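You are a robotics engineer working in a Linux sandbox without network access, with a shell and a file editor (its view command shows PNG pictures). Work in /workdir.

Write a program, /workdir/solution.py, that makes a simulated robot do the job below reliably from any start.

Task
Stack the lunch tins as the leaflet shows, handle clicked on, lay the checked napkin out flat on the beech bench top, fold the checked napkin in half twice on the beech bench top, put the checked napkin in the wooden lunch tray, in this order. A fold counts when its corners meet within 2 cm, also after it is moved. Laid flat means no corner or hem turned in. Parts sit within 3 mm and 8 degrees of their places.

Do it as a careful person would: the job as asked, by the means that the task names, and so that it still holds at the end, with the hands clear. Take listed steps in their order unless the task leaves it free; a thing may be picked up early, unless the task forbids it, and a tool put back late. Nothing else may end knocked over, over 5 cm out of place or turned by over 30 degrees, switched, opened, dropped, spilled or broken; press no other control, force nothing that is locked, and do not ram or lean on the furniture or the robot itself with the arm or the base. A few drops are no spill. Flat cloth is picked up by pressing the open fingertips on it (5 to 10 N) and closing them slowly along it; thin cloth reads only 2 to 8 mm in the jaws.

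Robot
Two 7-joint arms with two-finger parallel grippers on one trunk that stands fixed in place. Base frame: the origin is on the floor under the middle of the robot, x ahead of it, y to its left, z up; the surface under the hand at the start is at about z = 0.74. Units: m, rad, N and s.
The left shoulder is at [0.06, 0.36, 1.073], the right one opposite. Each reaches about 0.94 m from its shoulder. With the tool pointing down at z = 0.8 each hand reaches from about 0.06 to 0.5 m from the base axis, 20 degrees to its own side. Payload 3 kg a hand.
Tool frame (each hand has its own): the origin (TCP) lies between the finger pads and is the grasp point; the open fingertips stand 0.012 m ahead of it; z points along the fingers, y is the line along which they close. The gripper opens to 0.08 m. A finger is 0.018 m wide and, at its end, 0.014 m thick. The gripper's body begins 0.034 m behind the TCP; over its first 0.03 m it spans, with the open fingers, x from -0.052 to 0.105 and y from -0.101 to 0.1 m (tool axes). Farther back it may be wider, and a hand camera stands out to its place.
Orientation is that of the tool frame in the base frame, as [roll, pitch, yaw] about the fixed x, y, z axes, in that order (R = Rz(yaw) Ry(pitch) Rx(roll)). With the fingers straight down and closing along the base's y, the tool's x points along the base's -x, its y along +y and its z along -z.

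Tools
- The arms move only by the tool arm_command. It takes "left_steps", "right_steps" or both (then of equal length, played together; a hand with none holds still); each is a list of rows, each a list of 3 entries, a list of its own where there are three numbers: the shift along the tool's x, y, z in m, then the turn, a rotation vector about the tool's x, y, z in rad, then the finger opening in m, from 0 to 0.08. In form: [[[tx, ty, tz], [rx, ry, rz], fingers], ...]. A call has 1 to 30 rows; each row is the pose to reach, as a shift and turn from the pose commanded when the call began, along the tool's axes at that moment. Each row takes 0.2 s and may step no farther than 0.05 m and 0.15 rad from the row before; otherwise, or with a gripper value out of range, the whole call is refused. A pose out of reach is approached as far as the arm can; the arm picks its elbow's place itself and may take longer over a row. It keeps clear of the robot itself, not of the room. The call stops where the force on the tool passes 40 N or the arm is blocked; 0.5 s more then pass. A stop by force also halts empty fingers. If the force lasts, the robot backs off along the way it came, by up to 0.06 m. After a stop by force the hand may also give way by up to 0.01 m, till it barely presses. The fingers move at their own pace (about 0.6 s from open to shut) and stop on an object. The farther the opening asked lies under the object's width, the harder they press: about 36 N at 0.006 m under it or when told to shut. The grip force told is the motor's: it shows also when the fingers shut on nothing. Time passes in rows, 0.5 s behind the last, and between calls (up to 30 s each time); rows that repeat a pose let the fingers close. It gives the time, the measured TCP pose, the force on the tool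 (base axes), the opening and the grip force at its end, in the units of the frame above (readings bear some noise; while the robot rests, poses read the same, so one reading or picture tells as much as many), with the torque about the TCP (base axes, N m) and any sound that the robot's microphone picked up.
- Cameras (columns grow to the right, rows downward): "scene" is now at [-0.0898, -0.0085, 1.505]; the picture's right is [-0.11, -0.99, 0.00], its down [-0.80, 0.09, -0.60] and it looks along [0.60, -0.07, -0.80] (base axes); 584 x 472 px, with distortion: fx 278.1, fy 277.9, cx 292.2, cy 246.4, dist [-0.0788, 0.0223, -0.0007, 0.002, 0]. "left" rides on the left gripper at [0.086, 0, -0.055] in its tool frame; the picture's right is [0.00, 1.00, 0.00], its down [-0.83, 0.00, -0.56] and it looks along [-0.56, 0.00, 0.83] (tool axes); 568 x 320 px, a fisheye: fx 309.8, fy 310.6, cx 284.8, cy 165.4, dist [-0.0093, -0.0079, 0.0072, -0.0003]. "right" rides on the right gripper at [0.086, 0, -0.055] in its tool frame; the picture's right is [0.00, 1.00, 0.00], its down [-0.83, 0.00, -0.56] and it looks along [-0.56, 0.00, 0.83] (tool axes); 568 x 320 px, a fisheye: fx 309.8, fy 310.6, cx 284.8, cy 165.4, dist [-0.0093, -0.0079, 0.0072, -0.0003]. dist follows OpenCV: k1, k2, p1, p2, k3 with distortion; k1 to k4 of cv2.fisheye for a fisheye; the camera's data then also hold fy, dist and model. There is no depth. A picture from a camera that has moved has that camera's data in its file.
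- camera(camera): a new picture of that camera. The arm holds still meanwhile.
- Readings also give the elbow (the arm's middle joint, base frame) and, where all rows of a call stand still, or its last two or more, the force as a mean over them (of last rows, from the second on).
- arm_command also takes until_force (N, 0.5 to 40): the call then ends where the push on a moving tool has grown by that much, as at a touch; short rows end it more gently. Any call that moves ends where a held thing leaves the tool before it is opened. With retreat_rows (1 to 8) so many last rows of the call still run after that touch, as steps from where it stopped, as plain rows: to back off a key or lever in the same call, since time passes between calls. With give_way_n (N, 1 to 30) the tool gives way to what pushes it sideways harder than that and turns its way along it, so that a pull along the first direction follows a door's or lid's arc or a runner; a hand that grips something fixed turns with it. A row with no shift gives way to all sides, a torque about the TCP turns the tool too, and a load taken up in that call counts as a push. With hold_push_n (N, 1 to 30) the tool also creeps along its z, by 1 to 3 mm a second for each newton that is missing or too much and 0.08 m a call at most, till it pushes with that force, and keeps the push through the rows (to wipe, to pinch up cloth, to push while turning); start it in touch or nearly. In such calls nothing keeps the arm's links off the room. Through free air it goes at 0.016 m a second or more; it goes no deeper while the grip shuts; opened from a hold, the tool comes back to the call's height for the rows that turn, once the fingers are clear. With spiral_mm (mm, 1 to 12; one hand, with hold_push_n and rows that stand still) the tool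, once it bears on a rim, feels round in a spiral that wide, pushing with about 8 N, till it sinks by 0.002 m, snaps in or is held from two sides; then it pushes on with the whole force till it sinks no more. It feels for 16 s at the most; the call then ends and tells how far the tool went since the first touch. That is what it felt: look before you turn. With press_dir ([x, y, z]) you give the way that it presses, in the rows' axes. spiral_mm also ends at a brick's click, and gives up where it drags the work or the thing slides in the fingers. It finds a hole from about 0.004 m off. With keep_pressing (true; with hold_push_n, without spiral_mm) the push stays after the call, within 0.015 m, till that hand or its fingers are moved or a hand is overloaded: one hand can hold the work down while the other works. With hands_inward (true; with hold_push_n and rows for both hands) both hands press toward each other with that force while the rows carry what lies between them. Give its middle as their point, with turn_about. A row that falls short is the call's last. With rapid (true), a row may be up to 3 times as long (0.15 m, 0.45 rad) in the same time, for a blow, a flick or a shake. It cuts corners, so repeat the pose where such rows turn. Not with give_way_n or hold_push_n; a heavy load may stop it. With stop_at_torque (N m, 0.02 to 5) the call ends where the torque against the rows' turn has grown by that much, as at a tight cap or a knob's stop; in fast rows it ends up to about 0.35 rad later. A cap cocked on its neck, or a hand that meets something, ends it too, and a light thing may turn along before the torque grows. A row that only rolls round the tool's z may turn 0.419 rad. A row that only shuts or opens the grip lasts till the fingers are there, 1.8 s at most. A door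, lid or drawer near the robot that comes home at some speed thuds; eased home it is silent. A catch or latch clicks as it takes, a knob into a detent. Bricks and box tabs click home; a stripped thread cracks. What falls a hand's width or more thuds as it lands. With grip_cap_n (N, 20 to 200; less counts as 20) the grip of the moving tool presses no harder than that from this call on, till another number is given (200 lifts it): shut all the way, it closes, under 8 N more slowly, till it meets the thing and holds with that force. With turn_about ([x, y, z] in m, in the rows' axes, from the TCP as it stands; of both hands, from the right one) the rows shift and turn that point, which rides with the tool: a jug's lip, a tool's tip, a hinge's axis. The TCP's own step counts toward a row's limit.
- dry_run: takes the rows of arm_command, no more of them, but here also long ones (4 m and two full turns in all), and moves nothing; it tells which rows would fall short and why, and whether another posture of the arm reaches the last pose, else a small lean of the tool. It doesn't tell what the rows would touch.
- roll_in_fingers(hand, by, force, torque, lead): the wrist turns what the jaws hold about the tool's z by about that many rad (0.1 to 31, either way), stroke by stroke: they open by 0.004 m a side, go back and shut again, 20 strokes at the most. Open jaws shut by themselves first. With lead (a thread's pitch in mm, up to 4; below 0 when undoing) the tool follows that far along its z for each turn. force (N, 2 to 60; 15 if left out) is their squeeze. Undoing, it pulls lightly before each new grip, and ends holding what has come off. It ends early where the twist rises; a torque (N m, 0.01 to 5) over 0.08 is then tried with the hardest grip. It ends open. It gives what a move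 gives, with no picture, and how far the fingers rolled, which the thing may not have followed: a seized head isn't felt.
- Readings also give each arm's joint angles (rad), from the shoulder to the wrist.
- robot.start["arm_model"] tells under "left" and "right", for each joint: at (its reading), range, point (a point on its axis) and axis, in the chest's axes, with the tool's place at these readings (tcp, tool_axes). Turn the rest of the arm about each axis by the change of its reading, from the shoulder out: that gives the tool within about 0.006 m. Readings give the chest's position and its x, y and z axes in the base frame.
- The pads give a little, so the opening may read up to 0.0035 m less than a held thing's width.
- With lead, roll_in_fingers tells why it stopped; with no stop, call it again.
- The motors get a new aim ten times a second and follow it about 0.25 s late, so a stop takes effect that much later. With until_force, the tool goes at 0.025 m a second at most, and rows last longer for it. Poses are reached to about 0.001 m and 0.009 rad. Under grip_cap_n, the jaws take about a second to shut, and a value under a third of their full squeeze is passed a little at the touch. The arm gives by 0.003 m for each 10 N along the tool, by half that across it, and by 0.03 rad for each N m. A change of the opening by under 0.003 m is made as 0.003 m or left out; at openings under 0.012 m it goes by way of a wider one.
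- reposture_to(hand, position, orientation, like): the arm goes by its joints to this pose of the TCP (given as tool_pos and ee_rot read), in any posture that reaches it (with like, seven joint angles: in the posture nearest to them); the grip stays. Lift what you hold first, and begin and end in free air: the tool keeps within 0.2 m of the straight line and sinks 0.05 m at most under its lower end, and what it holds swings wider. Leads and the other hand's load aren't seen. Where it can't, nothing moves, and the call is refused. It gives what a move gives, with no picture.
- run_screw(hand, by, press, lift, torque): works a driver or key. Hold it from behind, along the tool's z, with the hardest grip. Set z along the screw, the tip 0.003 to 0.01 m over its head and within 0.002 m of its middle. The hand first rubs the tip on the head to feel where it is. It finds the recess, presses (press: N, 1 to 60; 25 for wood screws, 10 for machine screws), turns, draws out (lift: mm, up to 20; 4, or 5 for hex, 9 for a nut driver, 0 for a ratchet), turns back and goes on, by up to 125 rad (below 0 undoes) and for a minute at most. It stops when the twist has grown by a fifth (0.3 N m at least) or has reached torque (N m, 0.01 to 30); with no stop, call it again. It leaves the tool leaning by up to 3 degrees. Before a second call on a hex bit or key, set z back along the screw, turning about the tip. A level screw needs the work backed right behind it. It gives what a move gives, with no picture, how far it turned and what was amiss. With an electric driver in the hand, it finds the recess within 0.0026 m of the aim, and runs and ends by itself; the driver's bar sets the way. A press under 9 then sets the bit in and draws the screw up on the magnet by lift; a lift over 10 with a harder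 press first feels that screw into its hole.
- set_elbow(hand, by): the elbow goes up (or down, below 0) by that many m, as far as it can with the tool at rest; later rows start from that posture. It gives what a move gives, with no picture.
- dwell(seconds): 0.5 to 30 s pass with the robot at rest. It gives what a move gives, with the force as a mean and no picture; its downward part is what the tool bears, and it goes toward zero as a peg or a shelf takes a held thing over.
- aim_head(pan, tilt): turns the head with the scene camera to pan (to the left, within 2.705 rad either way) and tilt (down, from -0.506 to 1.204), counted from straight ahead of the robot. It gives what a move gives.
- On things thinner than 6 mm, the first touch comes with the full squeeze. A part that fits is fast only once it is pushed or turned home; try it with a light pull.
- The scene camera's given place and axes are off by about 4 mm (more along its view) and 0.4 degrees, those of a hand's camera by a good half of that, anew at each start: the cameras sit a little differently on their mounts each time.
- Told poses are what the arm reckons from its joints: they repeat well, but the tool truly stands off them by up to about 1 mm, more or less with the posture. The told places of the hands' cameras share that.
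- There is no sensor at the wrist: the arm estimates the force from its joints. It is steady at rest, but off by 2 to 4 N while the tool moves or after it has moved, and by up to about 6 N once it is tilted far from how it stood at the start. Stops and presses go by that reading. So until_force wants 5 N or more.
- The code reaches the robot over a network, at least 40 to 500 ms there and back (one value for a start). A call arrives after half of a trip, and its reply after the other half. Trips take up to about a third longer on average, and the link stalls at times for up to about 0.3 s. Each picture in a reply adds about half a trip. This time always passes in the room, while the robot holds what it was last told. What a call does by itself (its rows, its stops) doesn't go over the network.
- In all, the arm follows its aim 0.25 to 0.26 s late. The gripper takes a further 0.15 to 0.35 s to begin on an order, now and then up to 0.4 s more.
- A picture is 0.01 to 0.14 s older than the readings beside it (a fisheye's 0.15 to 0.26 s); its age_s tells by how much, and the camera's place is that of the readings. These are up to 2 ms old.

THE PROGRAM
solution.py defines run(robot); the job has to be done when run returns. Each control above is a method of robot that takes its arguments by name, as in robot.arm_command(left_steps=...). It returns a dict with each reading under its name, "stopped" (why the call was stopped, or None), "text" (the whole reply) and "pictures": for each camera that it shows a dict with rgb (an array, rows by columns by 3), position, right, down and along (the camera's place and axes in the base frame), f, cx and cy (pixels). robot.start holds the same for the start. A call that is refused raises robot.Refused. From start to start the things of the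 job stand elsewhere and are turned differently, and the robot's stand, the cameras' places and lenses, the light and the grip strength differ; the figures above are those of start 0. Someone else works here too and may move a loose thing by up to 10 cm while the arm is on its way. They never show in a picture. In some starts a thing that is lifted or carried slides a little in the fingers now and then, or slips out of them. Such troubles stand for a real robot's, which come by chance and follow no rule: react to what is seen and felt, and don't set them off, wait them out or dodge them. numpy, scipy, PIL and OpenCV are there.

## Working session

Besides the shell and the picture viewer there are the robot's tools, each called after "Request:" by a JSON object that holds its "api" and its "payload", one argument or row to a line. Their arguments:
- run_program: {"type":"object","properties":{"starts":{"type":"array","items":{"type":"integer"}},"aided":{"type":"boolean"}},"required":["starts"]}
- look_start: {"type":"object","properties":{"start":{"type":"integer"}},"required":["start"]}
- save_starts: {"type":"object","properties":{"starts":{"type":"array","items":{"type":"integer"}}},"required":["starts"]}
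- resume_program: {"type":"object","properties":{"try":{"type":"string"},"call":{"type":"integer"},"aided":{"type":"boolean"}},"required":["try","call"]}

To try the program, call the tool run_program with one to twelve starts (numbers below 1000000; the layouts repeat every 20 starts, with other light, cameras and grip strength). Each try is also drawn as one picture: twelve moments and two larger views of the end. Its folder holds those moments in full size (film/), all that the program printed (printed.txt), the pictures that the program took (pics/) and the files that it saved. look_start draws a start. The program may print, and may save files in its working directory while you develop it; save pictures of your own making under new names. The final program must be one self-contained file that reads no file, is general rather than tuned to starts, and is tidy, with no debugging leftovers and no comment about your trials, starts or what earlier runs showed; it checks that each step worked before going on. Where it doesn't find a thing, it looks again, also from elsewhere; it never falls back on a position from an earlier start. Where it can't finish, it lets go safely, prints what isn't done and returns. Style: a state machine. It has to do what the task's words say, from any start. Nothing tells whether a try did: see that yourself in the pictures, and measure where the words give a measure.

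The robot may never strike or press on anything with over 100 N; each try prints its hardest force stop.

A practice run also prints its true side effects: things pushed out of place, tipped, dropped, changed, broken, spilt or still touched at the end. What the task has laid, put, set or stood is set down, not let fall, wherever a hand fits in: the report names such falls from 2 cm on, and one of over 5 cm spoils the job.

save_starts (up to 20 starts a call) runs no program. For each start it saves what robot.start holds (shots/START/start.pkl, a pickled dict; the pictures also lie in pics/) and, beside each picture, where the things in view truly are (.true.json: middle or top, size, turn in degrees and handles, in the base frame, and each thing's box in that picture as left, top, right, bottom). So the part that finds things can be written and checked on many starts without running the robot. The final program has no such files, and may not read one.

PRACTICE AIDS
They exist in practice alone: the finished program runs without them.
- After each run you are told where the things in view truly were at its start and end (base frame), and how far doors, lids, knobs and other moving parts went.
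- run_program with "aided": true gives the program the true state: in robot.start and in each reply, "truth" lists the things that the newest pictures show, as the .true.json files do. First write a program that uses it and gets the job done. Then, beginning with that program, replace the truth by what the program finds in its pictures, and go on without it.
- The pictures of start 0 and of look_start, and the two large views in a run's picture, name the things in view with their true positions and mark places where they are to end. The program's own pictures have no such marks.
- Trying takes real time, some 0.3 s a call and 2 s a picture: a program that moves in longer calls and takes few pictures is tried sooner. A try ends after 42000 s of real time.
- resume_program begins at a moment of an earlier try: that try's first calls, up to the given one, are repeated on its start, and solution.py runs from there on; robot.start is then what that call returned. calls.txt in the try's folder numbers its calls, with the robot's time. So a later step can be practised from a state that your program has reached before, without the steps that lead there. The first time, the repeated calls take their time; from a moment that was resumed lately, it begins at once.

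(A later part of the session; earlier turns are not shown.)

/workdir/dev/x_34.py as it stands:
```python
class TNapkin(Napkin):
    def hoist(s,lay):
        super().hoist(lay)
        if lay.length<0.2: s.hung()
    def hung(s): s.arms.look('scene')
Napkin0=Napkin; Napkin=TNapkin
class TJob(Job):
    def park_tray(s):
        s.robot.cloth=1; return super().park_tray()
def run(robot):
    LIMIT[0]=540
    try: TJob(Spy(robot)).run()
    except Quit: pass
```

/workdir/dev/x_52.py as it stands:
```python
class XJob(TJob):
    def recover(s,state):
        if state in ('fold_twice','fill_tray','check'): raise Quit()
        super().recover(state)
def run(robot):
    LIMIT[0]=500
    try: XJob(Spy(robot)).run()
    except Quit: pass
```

Request:
{"api": "run_program", "payload": {
  "starts": [2,4,110,121,123,125,126,127,128,131,133,135],
  "aided": true
}}

```text
start 2: the program crashed; ended at 0 s after 0 calls; force stops 0; side effects: none; picture: runs/052_start2/film.png
truly, at the start (base frame, m): green lunch carrier middle [0.475, 0.181, 0.831], turned -91.0 degrees; yellow enamel tin middle [0.452, 0.345, 0.774], turned -91.0 degrees; red enamel tin middle [0.582, 0.343, 0.774], turned -91.0 degrees; white enamel lid middle [0.605, 0.179, 0.767], turned -91.0 degrees; wooden carrier handle middle [0.705, 0.379, 0.76], turned -100.0 degrees; checked napkin middle [0.599, -0.127, 0.767], its own corners [[0.626, -0.131, 0.741], [0.565, -0.235, 0.741], [0.661, -0.127, 0.769], [0.559, 0.03, 0.774]], 19% lying open; beech bench top top [0.73, -0.13, 0.74], turned -90.0 degrees; lunch tray top [0.516, -0.381, 0.745], turned -73.0 degrees; wooden lunch tray middle [0.516, -0.381, 0.755], turned -73.0 degrees; brown prep board middle [0.546, 0.262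, 0.746], turned -91.0 degrees; lunch tins leaflet middle [0.883, 0.221, 0.873], turned -104.0 degrees
truly, at the end (base frame, m): green lunch carrier middle [0.475, 0.181, 0.831], turned -91.0 degrees; yellow enamel tin middle [0.452, 0.345, 0.774], turned -91.0 degrees; red enamel tin middle [0.582, 0.343, 0.774], turned -91.0 degrees; white enamel lid middle [0.605, 0.179, 0.767], turned -91.0 degrees; wooden carrier handle middle [0.705, 0.379, 0.76], turned -100.0 degrees; checked napkin middle [0.599, -0.127, 0.767], its own corners [[0.626, -0.131, 0.741], [0.565, -0.235, 0.741], [0.661, -0.127, 0.769], [0.559, 0.03, 0.774]], 19% lying open; beech bench top top [0.73, -0.13, 0.74], turned -90.0 degrees; lunch tray top [0.516, -0.381, 0.745], turned -73.0 degrees; wooden lunch tray middle [0.516, -0.381, 0.755], turned -73.0 degrees; brown prep board middle [0.546, 0.262, 0.746], turned -91.0 degrees; lunch tins leaflet middle [0.883, 0.221, 0.873], turned -104.0 degrees
Traceback (most recent call last):
  File "solution.py", line 2054, in <module>
    class XJob(TJob):
               ^^^^
NameError: name 'TJob' is not defined. Did you mean: 'Job'?

start 4: the program crashed; ended at 0 s after 0 calls; force stops 0; side effects: none; picture: runs/052_start4/film.png
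truly, at the start (base frame, m): green lunch carrier middle [0.425, 0.158, 0.831], turned -90.0 degrees; yellow enamel tin middle [0.4, 0.322, 0.774], turned -90.0 degrees; red enamel tin middle [0.53, 0.322, 0.774], turned -90.0 degrees; white enamel lid middle [0.555, 0.158, 0.767], turned -90.0 degrees; wooden carrier handle middle [0.675, 0.388, 0.749], turned 89.0 degrees; checked napkin middle [0.54, -0.131, 0.77], its own corners [[0.574, -0.149, 0.741], [0.527, -0.256, 0.741], [0.601, -0.135, 0.786], [0.466, 0.006, 0.768]], 20% lying open; beech bench top top [0.68, -0.13, 0.74], turned -90.0 degrees; lunch tray top [0.456, -0.398, 0.745], turned -103.0 degrees; wooden lunch tray middle [0.456, -0.398, 0.755], turned -103.0 degrees; lunch tins leaflet middle [0.899, 0.227, 0.873], turned -99.0 degrees; brown prep board middle [0.495, 0.24, 0.746], turned -90.0 degrees
truly, at the end (base frame, m): green lunch carrier middle [0.425, 0.158, 0.831], turned -90.0 degrees; yellow enamel tin middle [0.4, 0.322, 0.774], turned -90.0 degrees; red enamel tin middle [0.53, 0.322, 0.774], turned -90.0 degrees; white enamel lid middle [0.555, 0.158, 0.767], turned -90.0 degrees; wooden carrier handle middle [0.675, 0.388, 0.749], turned 89.0 degrees; checked napkin middle [0.54, -0.131, 0.77], its own corners [[0.574, -0.149, 0.741], [0.527, -0.256, 0.741], [0.601, -0.135, 0.786], [0.466, 0.006, 0.768]], 20% lying open; beech bench top top [0.68, -0.13, 0.74], turned -90.0 degrees; lunch tray top [0.456, -0.398, 0.745], turned -103.0 degrees; wooden lunch tray middle [0.456, -0.398, 0.755], turned -103.0 degrees; lunch tins leaflet middle [0.899, 0.227, 0.873], turned -99.0 degrees; brown prep board middle [0.495, 0.24, 0.746], turned -90.0 degrees
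Traceback (most recent call last):
  File "solution.py", line 2054, in <module>
    class XJob(TJob):
               ^^^^
NameError: name 'TJob' is not defined. Did you mean: 'Job'?

start 110: the program crashed; ended at 0 s after 0 calls; force stops 0; side effects: none; picture: runs/052_start110/film.png
truly, at the start (base frame, m): green lunch carrier middle [0.339, 0.278, 0.831], turned -87.0 degrees; yellow enamel tin middle [0.305, 0.441, 0.774], turned -87.0 degrees; red enamel tin middle [0.435, 0.448, 0.774], turned -87.0 degrees; white enamel lid middle [0.468, 0.285, 0.767], turned -87.0 degrees; wooden carrier handle middle [0.554, 0.426, 0.76], turned -92.0 degrees; checked napkin middle [0.44, -0.031, 0.77], its own corners [[0.474, -0.049, 0.741], [0.427, -0.156, 0.741], [0.501, -0.035, 0.786], [0.366, 0.106, 0.768]], 20% lying open; beech bench top top [0.58, -0.03, 0.74], turned -90.0 degrees; lunch tray top [0.359, -0.342, 0.745], turned -98.0 degrees; brown prep board middle [0.404, 0.364, 0.746], turned -87.0 degrees; wooden lunch tray middle [0.359, -0.342, 0.755], turned -98.0 degrees; lunch tins leaflet middle [0.776, 0.318, 0.873], turned -79.0 degrees; oblong dish middle [0.61, -0.46, 0.75], turned -90.0 degrees; olive soap middle [0.69, -0.46, 0.754], turned -90.0 degrees
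truly, at the end (base frame, m): green lunch carrier middle [0.339, 0.278, 0.831], turned -87.0 degrees; yellow enamel tin middle [0.305, 0.441, 0.774], turned -87.0 degrees; red enamel tin middle [0.435, 0.448, 0.774], turned -87.0 degrees; white enamel lid middle [0.468, 0.285, 0.767], turned -87.0 degrees; wooden carrier handle middle [0.554, 0.426, 0.76], turned -92.0 degrees; checked napkin middle [0.44, -0.031, 0.77], its own corners [[0.474, -0.049, 0.741], [0.427, -0.156, 0.741], [0.501, -0.035, 0.786], [0.366, 0.106, 0.768]], 20% lying open; beech bench top top [0.58, -0.03, 0.74], turned -90.0 degrees; lunch tray top [0.359, -0.342, 0.745], turned -98.0 degrees; brown prep board middle [0.404, 0.364, 0.746], turned -87.0 degrees; wooden lunch tray middle [0.359, -0.342, 0.755], turned -98.0 degrees; lunch tins leaflet middle [0.776, 0.318, 0.873], turned -79.0 degrees; oblong dish middle [0.61, -0.46, 0.75], turned -90.0 degrees; olive soap middle [0.69, -0.46, 0.754], turned -90.0 degrees
Traceback (most recent call last):
  File "solution.py", line 2054, in <module>
    class XJob(TJob):
               ^^^^
NameError: name 'TJob' is not defined. Did you mean: 'Job'?

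start 121: the program crashed; ended at 0 s after 0 calls; force stops 0; side effects: none; picture: runs/052_start121/film.png
truly, at the start (base frame, m): green lunch carrier middle [0.41, 0.26, 0.831], turned -91.0 degrees; yellow enamel tin middle [0.387, 0.424, 0.774], turned -91.0 degrees; red enamel tin middle [0.517, 0.422, 0.774], turned -91.0 degrees; white enamel lid middle [0.54, 0.258, 0.767], turned -91.0 degrees; wooden carrier handle middle [0.614, 0.414, 0.76], turned -91.0 degrees; checked napkin middle [0.54, -0.031, 0.77], its own corners [[0.574, -0.049, 0.741], [0.527, -0.156, 0.741], [0.601, -0.035, 0.786], [0.466, 0.106, 0.768]], 20% lying open; beech bench top top [0.68, -0.03, 0.74], turned -90.0 degrees; lunch tray top [0.461, -0.307, 0.745], turned -91.0 degrees; brown prep board middle [0.481, 0.341, 0.746], turned -91.0 degrees; wooden lunch tray middle [0.461, -0.307, 0.755], turned -91.0 degrees; oblong dish middle [0.71, -0.46, 0.75], turned -90.0 degrees; lunch tins leaflet middle [0.884, 0.343, 0.873], turned -85.0 degrees; olive soap middle [0.79, -0.46, 0.754], turned -90.0 degrees
truly, at the end (base frame, m): green lunch carrier middle [0.41, 0.26, 0.831], turned -91.0 degrees; yellow enamel tin middle [0.387, 0.424, 0.774], turned -91.0 degrees; red enamel tin middle [0.517, 0.422, 0.774], turned -91.0 degrees; white enamel lid middle [0.54, 0.258, 0.767], turned -91.0 degrees; wooden carrier handle middle [0.614, 0.414, 0.76], turned -91.0 degrees; checked napkin middle [0.54, -0.031, 0.77], its own corners [[0.574, -0.049, 0.741], [0.527, -0.156, 0.741], [0.601, -0.035, 0.786], [0.466, 0.106, 0.768]], 20% lying open; beech bench top top [0.68, -0.03, 0.74], turned -90.0 degrees; lunch tray top [0.461, -0.307, 0.745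], turned -91.0 degrees; brown prep board middle [0.481, 0.341, 0.746], turned -91.0 degrees; wooden lunch tray middle [0.461, -0.307, 0.755], turned -91.0 degrees; oblong dish middle [0.71, -0.46, 0.75], turned -90.0 degrees; lunch tins leaflet middle [0.884, 0.343, 0.873], turned -85.0 degrees; olive soap middle [0.79, -0.46, 0.754], turned -90.0 degrees
Traceback (most recent call last):
  File "solution.py", line 2054, in <module>
    class XJob(TJob):
               ^^^^
NameError: name 'TJob' is not defined. Did you mean: 'Job'?

start 123: the program crashed; ended at 0 s after 0 calls; force stops 0; side effects: none; picture: runs/052_start123/film.png
truly, at the start (base frame, m): green lunch carrier middle [0.406, 0.277, 0.831], turned -100.0 degrees; yellow enamel tin middle [0.41, 0.442, 0.774], turned -100.0 degrees; red enamel tin middle [0.538, 0.42, 0.774], turned -100.0 degrees; white enamel lid middle [0.534, 0.254, 0.767], turned -100.0 degrees; wooden carrier handle middle [0.632, 0.397, 0.76], turned -100.0 degrees; checked napkin middle [0.54, -0.031, 0.77], its own corners [[0.574, -0.049, 0.741], [0.527, -0.156, 0.741], [0.601, -0.035, 0.786], [0.466, 0.106, 0.768]], 20% lying open; beech bench top top [0.68, -0.03, 0.74], turned -90.0 degrees; lunch tray top [0.459, -0.394, 0.745], turned -98.0 degrees; brown prep board middle [0.489, 0.345, 0.746], turned -100.0 degrees; wooden lunch tray middle [0.459, -0.394, 0.755], turned -98.0 degrees; oblong dish middle [0.71, -0.46, 0.75], turned -90.0 degrees; olive soap middle [0.79, -0.46, 0.754], turned -90.0 degrees
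truly, at the end (base frame, m): green lunch carrier middle [0.406, 0.277, 0.831], turned -100.0 degrees; yellow enamel tin middle [0.41, 0.442, 0.774], turned -100.0 degrees; red enamel tin middle [0.538, 0.42, 0.774], turned -100.0 degrees; white enamel lid middle [0.534, 0.254, 0.767], turned -100.0 degrees; wooden carrier handle middle [0.632, 0.397, 0.76], turned -100.0 degrees; checked napkin middle [0.54, -0.031, 0.77], its own corners [[0.574, -0.049, 0.741], [0.527, -0.156, 0.741], [0.601, -0.035, 0.786], [0.466, 0.106, 0.768]], 20% lying open; beech bench top top [0.68, -0.03, 0.74], turned -90.0 degrees; lunch tray top [0.459, -0.394, 0.745], turned -98.0 degrees; brown prep board middle [0.489, 0.345, 0.746], turned -100.0 degrees; wooden lunch tray middle [0.459, -0.394, 0.755], turned -98.0 degrees; oblong dish middle [0.71, -0.46, 0.75], turned -90.0 degrees; olive soap middle [0.79, -0.46, 0.754], turned -90.0 degrees
Traceback (most recent call last):
  File "solution.py", line 2054, in <module>
    class XJob(TJob):
               ^^^^
NameError: name 'TJob' is not defined. Did you mean: 'Job'?

start 125: the program crashed; ended at 0 s after 0 calls; force stops 0; side effects: none; picture: runs/052_start125/film.png
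truly, at the start (base frame, m): green lunch carrier middle [0.426, 0.211, 0.831], turned -89.0 degrees; yellow enamel tin middle [0.399, 0.375, 0.774], turned -89.0 degrees; red enamel tin middle [0.529, 0.377, 0.774], turned -89.0 degrees; white enamel lid middle [0.556, 0.213, 0.767], turned -89.0 degrees; wooden carrier handle middle [0.647, 0.412, 0.76], turned -82.0 degrees; checked napkin middle [0.54, -0.081, 0.77], its own corners [[0.574, -0.099, 0.741], [0.527, -0.206, 0.741], [0.601, -0.085, 0.786], [0.466, 0.056, 0.768]], 20% lying open; beech bench top top [0.68, -0.08, 0.74], turned -90.0 degrees; lunch tray top [0.482, -0.365, 0.745], turned -80.0 degrees; lunch tins leaflet middle [0.9, 0.24, 0.873], turned -95.0 degrees; brown prep board middle [0.495, 0.294, 0.746], turned -89.0 degrees; wooden lunch tray middle [0.482, -0.365, 0.755], turned -80.0 degrees; oblong dish middle [0.71, -0.51, 0.75], turned -90.0 degrees
truly, at the end (base frame, m): green lunch carrier middle [0.426, 0.211, 0.831], turned -89.0 degrees; yellow enamel tin middle [0.399, 0.375, 0.774], turned -89.0 degrees; red enamel tin middle [0.529, 0.377, 0.774], turned -89.0 degrees; white enamel lid middle [0.556, 0.213, 0.767], turned -89.0 degrees; wooden carrier handle middle [0.647, 0.412, 0.76], turned -82.0 degrees; checked napkin middle [0.54, -0.081, 0.77], its own corners [[0.574, -0.099, 0.741], [0.527, -0.206, 0.741], [0.601, -0.085, 0.786], [0.466, 0.056, 0.768]], 20% lying open; beech bench top top [0.68, -0.08, 0.74], turned -90.0 degrees; lunch tray top [0.482, -0.365, 0.745], turned -80.0 degrees; lunch tins leaflet middle [0.9, 0.24, 0.873], turned -95.0 degrees; brown prep board middle [0.495, 0.294, 0.746], turned -89.0 degrees; wooden lunch tray middle [0.482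, -0.365, 0.755], turned -80.0 degrees; oblong dish middle [0.71, -0.51, 0.75], turned -90.0 degrees
Traceback (most recent call last):
  File "solution.py", line 2054, in <module>
    class XJob(TJob):
               ^^^^
NameError: name 'TJob' is not defined. Did you mean: 'Job'?

start 126: the program crashed; ended at 0 s after 0 calls; force stops 0; side effects: none; picture: runs/052_start126/film.png
truly, at the start (base frame, m): green lunch carrier middle [0.408, 0.323, 0.831], turned -96.0 degrees; yellow enamel tin middle [0.402, 0.488, 0.774], turned -96.0 degrees; red enamel tin middle [0.531, 0.474, 0.774], turned -96.0 degrees; white enamel lid middle [0.537, 0.308, 0.767], turned -96.0 degrees; wooden carrier handle middle [0.626, 0.456, 0.76], turned -96.0 degrees; checked napkin middle [0.54, 0.019, 0.77], its own corners [[0.574, 0.001, 0.741], [0.527, -0.106, 0.741], [0.601, 0.015, 0.786], [0.466, 0.156, 0.768]], 20% lying open; beech bench top top [0.68, 0.02, 0.74], turned -90.0 degrees; lunch tray top [0.461, -0.256, 0.745], turned -106.0 degrees; brown prep board middle [0.487, 0.396, 0.746], turned -96.0 degrees; wooden lunch tray middle [0.461, -0.256, 0.755], turned -106.0 degrees; oblong dish middle [0.71, -0.41, 0.75], turned -90.0 degrees; olive soap middle [0.79, -0.41, 0.754], turned -90.0 degrees
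truly, at the end (base frame, m): green lunch carrier middle [0.408, 0.323, 0.831], turned -96.0 degrees; yellow enamel tin middle [0.402, 0.488, 0.774], turned -96.0 degrees; red enamel tin middle [0.531, 0.474, 0.774], turned -96.0 degrees; white enamel lid middle [0.537, 0.308, 0.767], turned -96.0 degrees; wooden carrier handle middle [0.626, 0.456, 0.76], turned -96.0 degrees; checked napkin middle [0.54, 0.019, 0.77], its own corners [[0.574, 0.001, 0.741], [0.527, -0.106, 0.741], [0.601, 0.015, 0.786], [0.466, 0.156, 0.768]], 20% lying open; beech bench top top [0.68, 0.02, 0.74], turned -90.0 degrees; lunch tray top [0.461, -0.256, 0.745], turned -106.0 degrees; brown prep board middle [0.487, 0.396, 0.746], turned -96.0 degrees; wooden lunch tray middle [0.461, -0.256, 0.755], turned -106.0 degrees; oblong dish middle [0.71, -0.41, 0.75], turned -90.0 degrees; olive soap middle [0.79, -0.41, 0.754], turned -90.0 degrees
Traceback (most recent call last):
  File "solution.py", line 2054, in <module>
    class XJob(TJob):
               ^^^^
NameError: name 'TJob' is not defined. Did you mean: 'Job'?

start 127: the program crashed; ended at 0 s after 0 calls; force stops 0; side effects: none; picture: runs/052_start127/film.png
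truly, at the start (base frame, m): green lunch carrier middle [0.422, 0.166, 0.831], turned -94.0 degrees; yellow enamel tin middle [0.407, 0.331, 0.774], turned -94.0 degrees; red enamel tin middle [0.537, 0.323, 0.774], turned -94.0 degrees; white enamel lid middle [0.551, 0.158, 0.767], turned -94.0 degrees; wooden carrier handle middle [0.648, 0.299, 0.76], turned -94.0 degrees; checked napkin middle [0.54, -0.131, 0.77], its own corners [[0.574, -0.149, 0.741], [0.527, -0.256, 0.741], [0.601, -0.135, 0.786], [0.466, 0.006, 0.768]], 20% lying open; beech bench top top [0.68, -0.13, 0.74], turned -90.0 degrees; lunch tray top [0.44, -0.491, 0.745], turned -82.0 degrees; wooden lunch tray middle [0.44, -0.491, 0.755], turned -82.0 degrees; brown prep board middle [0.497, 0.243, 0.746], turned -94.0 degrees; lunch tins leaflet middle [0.949, 0.153, 0.873], turned -92.0 degrees
truly, at the end (base frame, m): green lunch carrier middle [0.422, 0.166, 0.831], turned -94.0 degrees; yellow enamel tin middle [0.407, 0.331, 0.774], turned -94.0 degrees; red enamel tin middle [0.537, 0.323, 0.774], turned -94.0 degrees; white enamel lid middle [0.551, 0.158, 0.767], turned -94.0 degrees; wooden carrier handle middle [0.648, 0.299, 0.76], turned -94.0 degrees; checked napkin middle [0.54, -0.131, 0.77], its own corners [[0.574, -0.149, 0.741], [0.527, -0.256, 0.741], [0.601, -0.135, 0.786], [0.466, 0.006, 0.768]], 20% lying open; beech bench top top [0.68, -0.13, 0.74], turned -90.0 degrees; lunch tray top [0.44, -0.491, 0.745], turned -82.0 degrees; wooden lunch tray middle [0.44, -0.491, 0.755], turned -82.0 degrees; brown prep board middle [0.497, 0.243, 0.746], turned -94.0 degrees; lunch tins leaflet middle [0.949, 0.153, 0.873], turned -92.0 degrees
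Traceback (most recent call last):
  File "solution.py", line 2054, in <module>
    class XJob(TJob):
               ^^^^
NameError: name 'TJob' is not defined. Did you mean: 'Job'?

start 128: the program crashed; ended at 0 s after 0 calls; force stops 0; side effects: none; picture: runs/052_start128/film.png
truly, at the start (base frame, m): green lunch carrier middle [0.478, 0.193, 0.831], turned -96.0 degrees; yellow enamel tin middle [0.47, 0.358, 0.774], turned -96.0 degrees; red enamel tin middle [0.599, 0.345, 0.774], turned -96.0 degrees; white enamel lid middle [0.608, 0.18, 0.767], turned -96.0 degrees; wooden carrier handle middle [0.695, 0.328, 0.76], turned -96.0 degrees; checked napkin middle [0.59, -0.131, 0.77], its own corners [[0.624, -0.149, 0.741], [0.577, -0.256, 0.741], [0.651, -0.135, 0.786], [0.516, 0.006, 0.768]], 20% lying open; beech bench top top [0.73, -0.13, 0.74], turned -90.0 degrees; lunch tray top [0.497, -0.469, 0.745], turned -92.0 degrees; brown prep board middle [0.556, 0.267, 0.746], turned -96.0 degrees; wooden lunch tray middle [0.497, -0.469, 0.755], turned -92.0 degrees; lunch tins leaflet middle [0.958, 0.166, 0.873], turned -90.0 degrees; oblong dish middle [0.76, -0.56, 0.75], turned -90.0 degrees
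truly, at the end (base frame, m): green lunch carrier middle [0.478, 0.193, 0.831], turned -96.0 degrees; yellow enamel tin middle [0.47, 0.358, 0.774], turned -96.0 degrees; red enamel tin middle [0.599, 0.345, 0.774], turned -96.0 degrees; white enamel lid middle [0.608, 0.18, 0.767], turned -96.0 degrees; wooden carrier handle middle [0.695, 0.328, 0.76], turned -96.0 degrees; checked napkin middle [0.59, -0.131, 0.77], its own corners [[0.624, -0.149, 0.741], [0.577, -0.256, 0.741], [0.651, -0.135, 0.786], [0.516, 0.006, 0.768]], 20% lying open; beech bench top top [0.73, -0.13, 0.74], turned -90.0 degrees; lunch tray top [0.497, -0.469, 0.745], turned -92.0 degrees; brown prep board middle [0.556, 0.267, 0.746], turned -96.0 degrees; wooden lunch tray middle [0.497, -0.469, 0.755], turned -92.0 degrees; lunch tins leaflet middle [0.958, 0.166, 0.873], turned -90.0 degrees; oblong dish middle [0.76, -0.56, 0.75], turned -90.0 degrees
Traceback (most recent call last):
  File "solution.py", line 2054, in <module>
    class XJob(TJob):
               ^^^^
NameError: name 'TJob' is not defined. Did you mean: 'Job'?

start 131: the program crashed; ended at 0 s after 0 calls; force stops 0; side effects: none; picture: runs/052_start131/film.png
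truly, at the start (base frame, m): green lunch carrier middle [0.381, 0.25, 0.831], turned -92.0 degrees; yellow enamel tin middle [0.363, 0.415, 0.774], turned -92.0 degrees; red enamel tin middle [0.493, 0.41, 0.774], turned -92.0 degrees; white enamel lid middle [0.511, 0.245, 0.767], turned -92.0 degrees; wooden carrier handle middle [0.589, 0.399, 0.76], turned -92.0 degrees; checked napkin middle [0.49, -0.081, 0.77], its own corners [[0.524, -0.099, 0.741], [0.477, -0.206, 0.741], [0.551, -0.085, 0.786], [0.416, 0.056, 0.768]], 20% lying open; beech bench top top [0.63, -0.08, 0.74], turned -90.0 degrees; lunch tray top [0.44, -0.404, 0.745], turned -75.0 degrees; brown prep board middle [0.454, 0.329, 0.746], turned -92.0 degrees; lunch tins leaflet middle [0.787, 0.247, 0.873], turned -106.0 degrees; wooden lunch tray middle [0.44, -0.404, 0.755], turned -75.0 degrees; oblong dish middle [0.66, -0.51, 0.75], turned -90.0 degrees; olive soap middle [0.74, -0.51, 0.754], turned -90.0 degrees
truly, at the end (base frame, m): green lunch carrier middle [0.381, 0.25, 0.831], turned -92.0 degrees; yellow enamel tin middle [0.363, 0.415, 0.774], turned -92.0 degrees; red enamel tin middle [0.493, 0.41, 0.774], turned -92.0 degrees; white enamel lid middle [0.511, 0.245, 0.767], turned -92.0 degrees; wooden carrier handle middle [0.589, 0.399, 0.76], turned -92.0 degrees; checked napkin middle [0.49, -0.081, 0.77], its own corners [[0.524, -0.099, 0.741], [0.477, -0.206, 0.741], [0.551, -0.085, 0.786], [0.416, 0.056, 0.768]], 20% lying open; beech bench top top [0.63, -0.08, 0.74], turned -90.0 degrees; lunch tray top [0.44, -0.404, 0.745], turned -75.0 degrees; brown prep board middle [0.454, 0.329, 0.746], turned -92.0 degrees; lunch tins leaflet middle [0.787, 0.247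, 0.873], turned -106.0 degrees; wooden lunch tray middle [0.44, -0.404, 0.755], turned -75.0 degrees; oblong dish middle [0.66, -0.51, 0.75], turned -90.0 degrees; olive soap middle [0.74, -0.51, 0.754], turned -90.0 degrees
Traceback (most recent call last):
  File "solution.py", line 2054, in <module>
    class XJob(TJob):
               ^^^^
NameError: name 'TJob' is not defined. Did you mean: 'Job'?

start 133: the program crashed; ended at 0 s after 0 calls; force stops 0; side effects: none; picture: runs/052_start133/film.png
truly, at the start (base frame, m): green lunch carrier middle [0.367, 0.26, 0.831], turned -93.0 degrees; yellow enamel tin middle [0.352, 0.425, 0.774], turned -93.0 degrees; red enamel tin middle [0.481, 0.418, 0.774], turned -93.0 degrees; white enamel lid middle [0.497, 0.253, 0.767], turned -93.0 degrees; wooden carrier handle middle [0.578, 0.406, 0.76], turned -93.0 degrees; checked napkin middle [0.49, -0.081, 0.77], its own corners [[0.524, -0.099, 0.741], [0.477, -0.206, 0.741], [0.551, -0.085, 0.786], [0.416, 0.056, 0.768]], 20% lying open; beech bench top top [0.63, -0.08, 0.74], turned -90.0 degrees; lunch tray top [0.4, -0.443, 0.745], turned -86.0 degrees; brown prep board middle [0.442, 0.338, 0.746], turned -93.0 degrees; wooden lunch tray middle [0.4, -0.443, 0.755], turned -86.0 degrees; lunch tins leaflet middle [0.807, 0.283, 0.873], turned -93.0 degrees; oblong dish middle [0.66, -0.51, 0.75], turned -90.0 degrees
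truly, at the end (base frame, m): green lunch carrier middle [0.367, 0.26, 0.831], turned -93.0 degrees; yellow enamel tin middle [0.352, 0.425, 0.774], turned -93.0 degrees; red enamel tin middle [0.481, 0.418, 0.774], turned -93.0 degrees; white enamel lid middle [0.497, 0.253, 0.767], turned -93.0 degrees; wooden carrier handle middle [0.578, 0.406, 0.76], turned -93.0 degrees; checked napkin middle [0.49, -0.081, 0.77], its own corners [[0.524, -0.099, 0.741], [0.477, -0.206, 0.741], [0.551, -0.085, 0.786], [0.416, 0.056, 0.768]], 20% lying open; beech bench top top [0.63, -0.08, 0.74], turned -90.0 degrees; lunch tray top [0.4, -0.443, 0.745], turned -86.0 degrees; brown prep board middle [0.442, 0.338, 0.746], turned -93.0 degrees; wooden lunch tray middle [0.4, -0.443, 0.755], turned -86.0 degrees; lunch tins leaflet middle [0.807, 0.283, 0.873], turned -93.0 degrees; oblong dish middle [0.66, -0.51, 0.75], turned -90.0 degrees
Traceback (most recent call last):
  File "solution.py", line 2054, in <module>
    class XJob(TJob):
               ^^^^
NameError: name 'TJob' is not defined. Did you mean: 'Job'?

start 135: the program crashed; ended at 0 s after 0 calls; force stops 0; side effects: none; picture: runs/052_start135/film.png
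truly, at the start (base frame, m): green lunch carrier middle [0.38, 0.333, 0.831], turned -92.0 degrees; yellow enamel tin middle [0.361, 0.497, 0.774], turned -92.0 degrees; red enamel tin middle [0.491, 0.493, 0.774], turned -92.0 degrees; white enamel lid middle [0.51, 0.328, 0.767], turned -92.0 degrees; wooden carrier handle middle [0.588, 0.482, 0.76], turned -92.0 degrees; checked napkin middle [0.49, 0.019, 0.77], its own corners [[0.524, 0.001, 0.741], [0.477, -0.106, 0.741], [0.551, 0.015, 0.786], [0.416, 0.156, 0.768]], 20% lying open; beech bench top top [0.63, 0.02, 0.74], turned -90.0 degrees; lunch tray top [0.432, -0.259, 0.745], turned -76.0 degrees; brown prep board middle [0.453, 0.412, 0.746], turned -92.0 degrees; lunch tins leaflet middle [0.822, 0.376, 0.873], turned -81.0 degrees; wooden lunch tray middle [0.432, -0.259, 0.755], turned -76.0 degrees
truly, at the end (base frame, m): green lunch carrier middle [0.38, 0.333, 0.831], turned -92.0 degrees; yellow enamel tin middle [0.361, 0.497, 0.774], turned -92.0 degrees; red enamel tin middle [0.491, 0.493, 0.774], turned -92.0 degrees; white enamel lid middle [0.51, 0.328, 0.767], turned -92.0 degrees; wooden carrier handle middle [0.588, 0.482, 0.76], turned -92.0 degrees; checked napkin middle [0.49, 0.019, 0.77], its own corners [[0.524, 0.001, 0.741], [0.477, -0.106, 0.741], [0.551, 0.015, 0.786], [0.416, 0.156, 0.768]], 20% lying open; beech bench top top [0.63, 0.02, 0.74], turned -90.0 degrees; lunch tray top [0.432, -0.259, 0.745], turned -76.0 degrees; brown prep board middle [0.453, 0.412, 0.746], turned -92.0 degrees; lunch tins leaflet middle [0.822, 0.376, 0.873], turned -81.0 degrees; wooden lunch tray middle [0.432, -0.259, 0.755], turned -76.0 degrees
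Traceback (most recent call last):
  File "solution.py", line 2054, in <module>
    class XJob(TJob):
               ^^^^
NameError: name 'TJob' is not defined. Did you mean: 'Job'?
```

```bash
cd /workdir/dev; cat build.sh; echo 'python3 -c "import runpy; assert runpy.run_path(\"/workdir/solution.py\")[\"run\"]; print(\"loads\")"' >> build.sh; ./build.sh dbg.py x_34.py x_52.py
```

```text
#!/bin/bash
# build.sh extra files...  -> solution.py
cd /workdir/dev; cat p[0-9]*.py "$@" > ../solution.py; python3 -m py_compile ../solution.py && wc -l ../solution.py
2074 ../solution.py
loads
```

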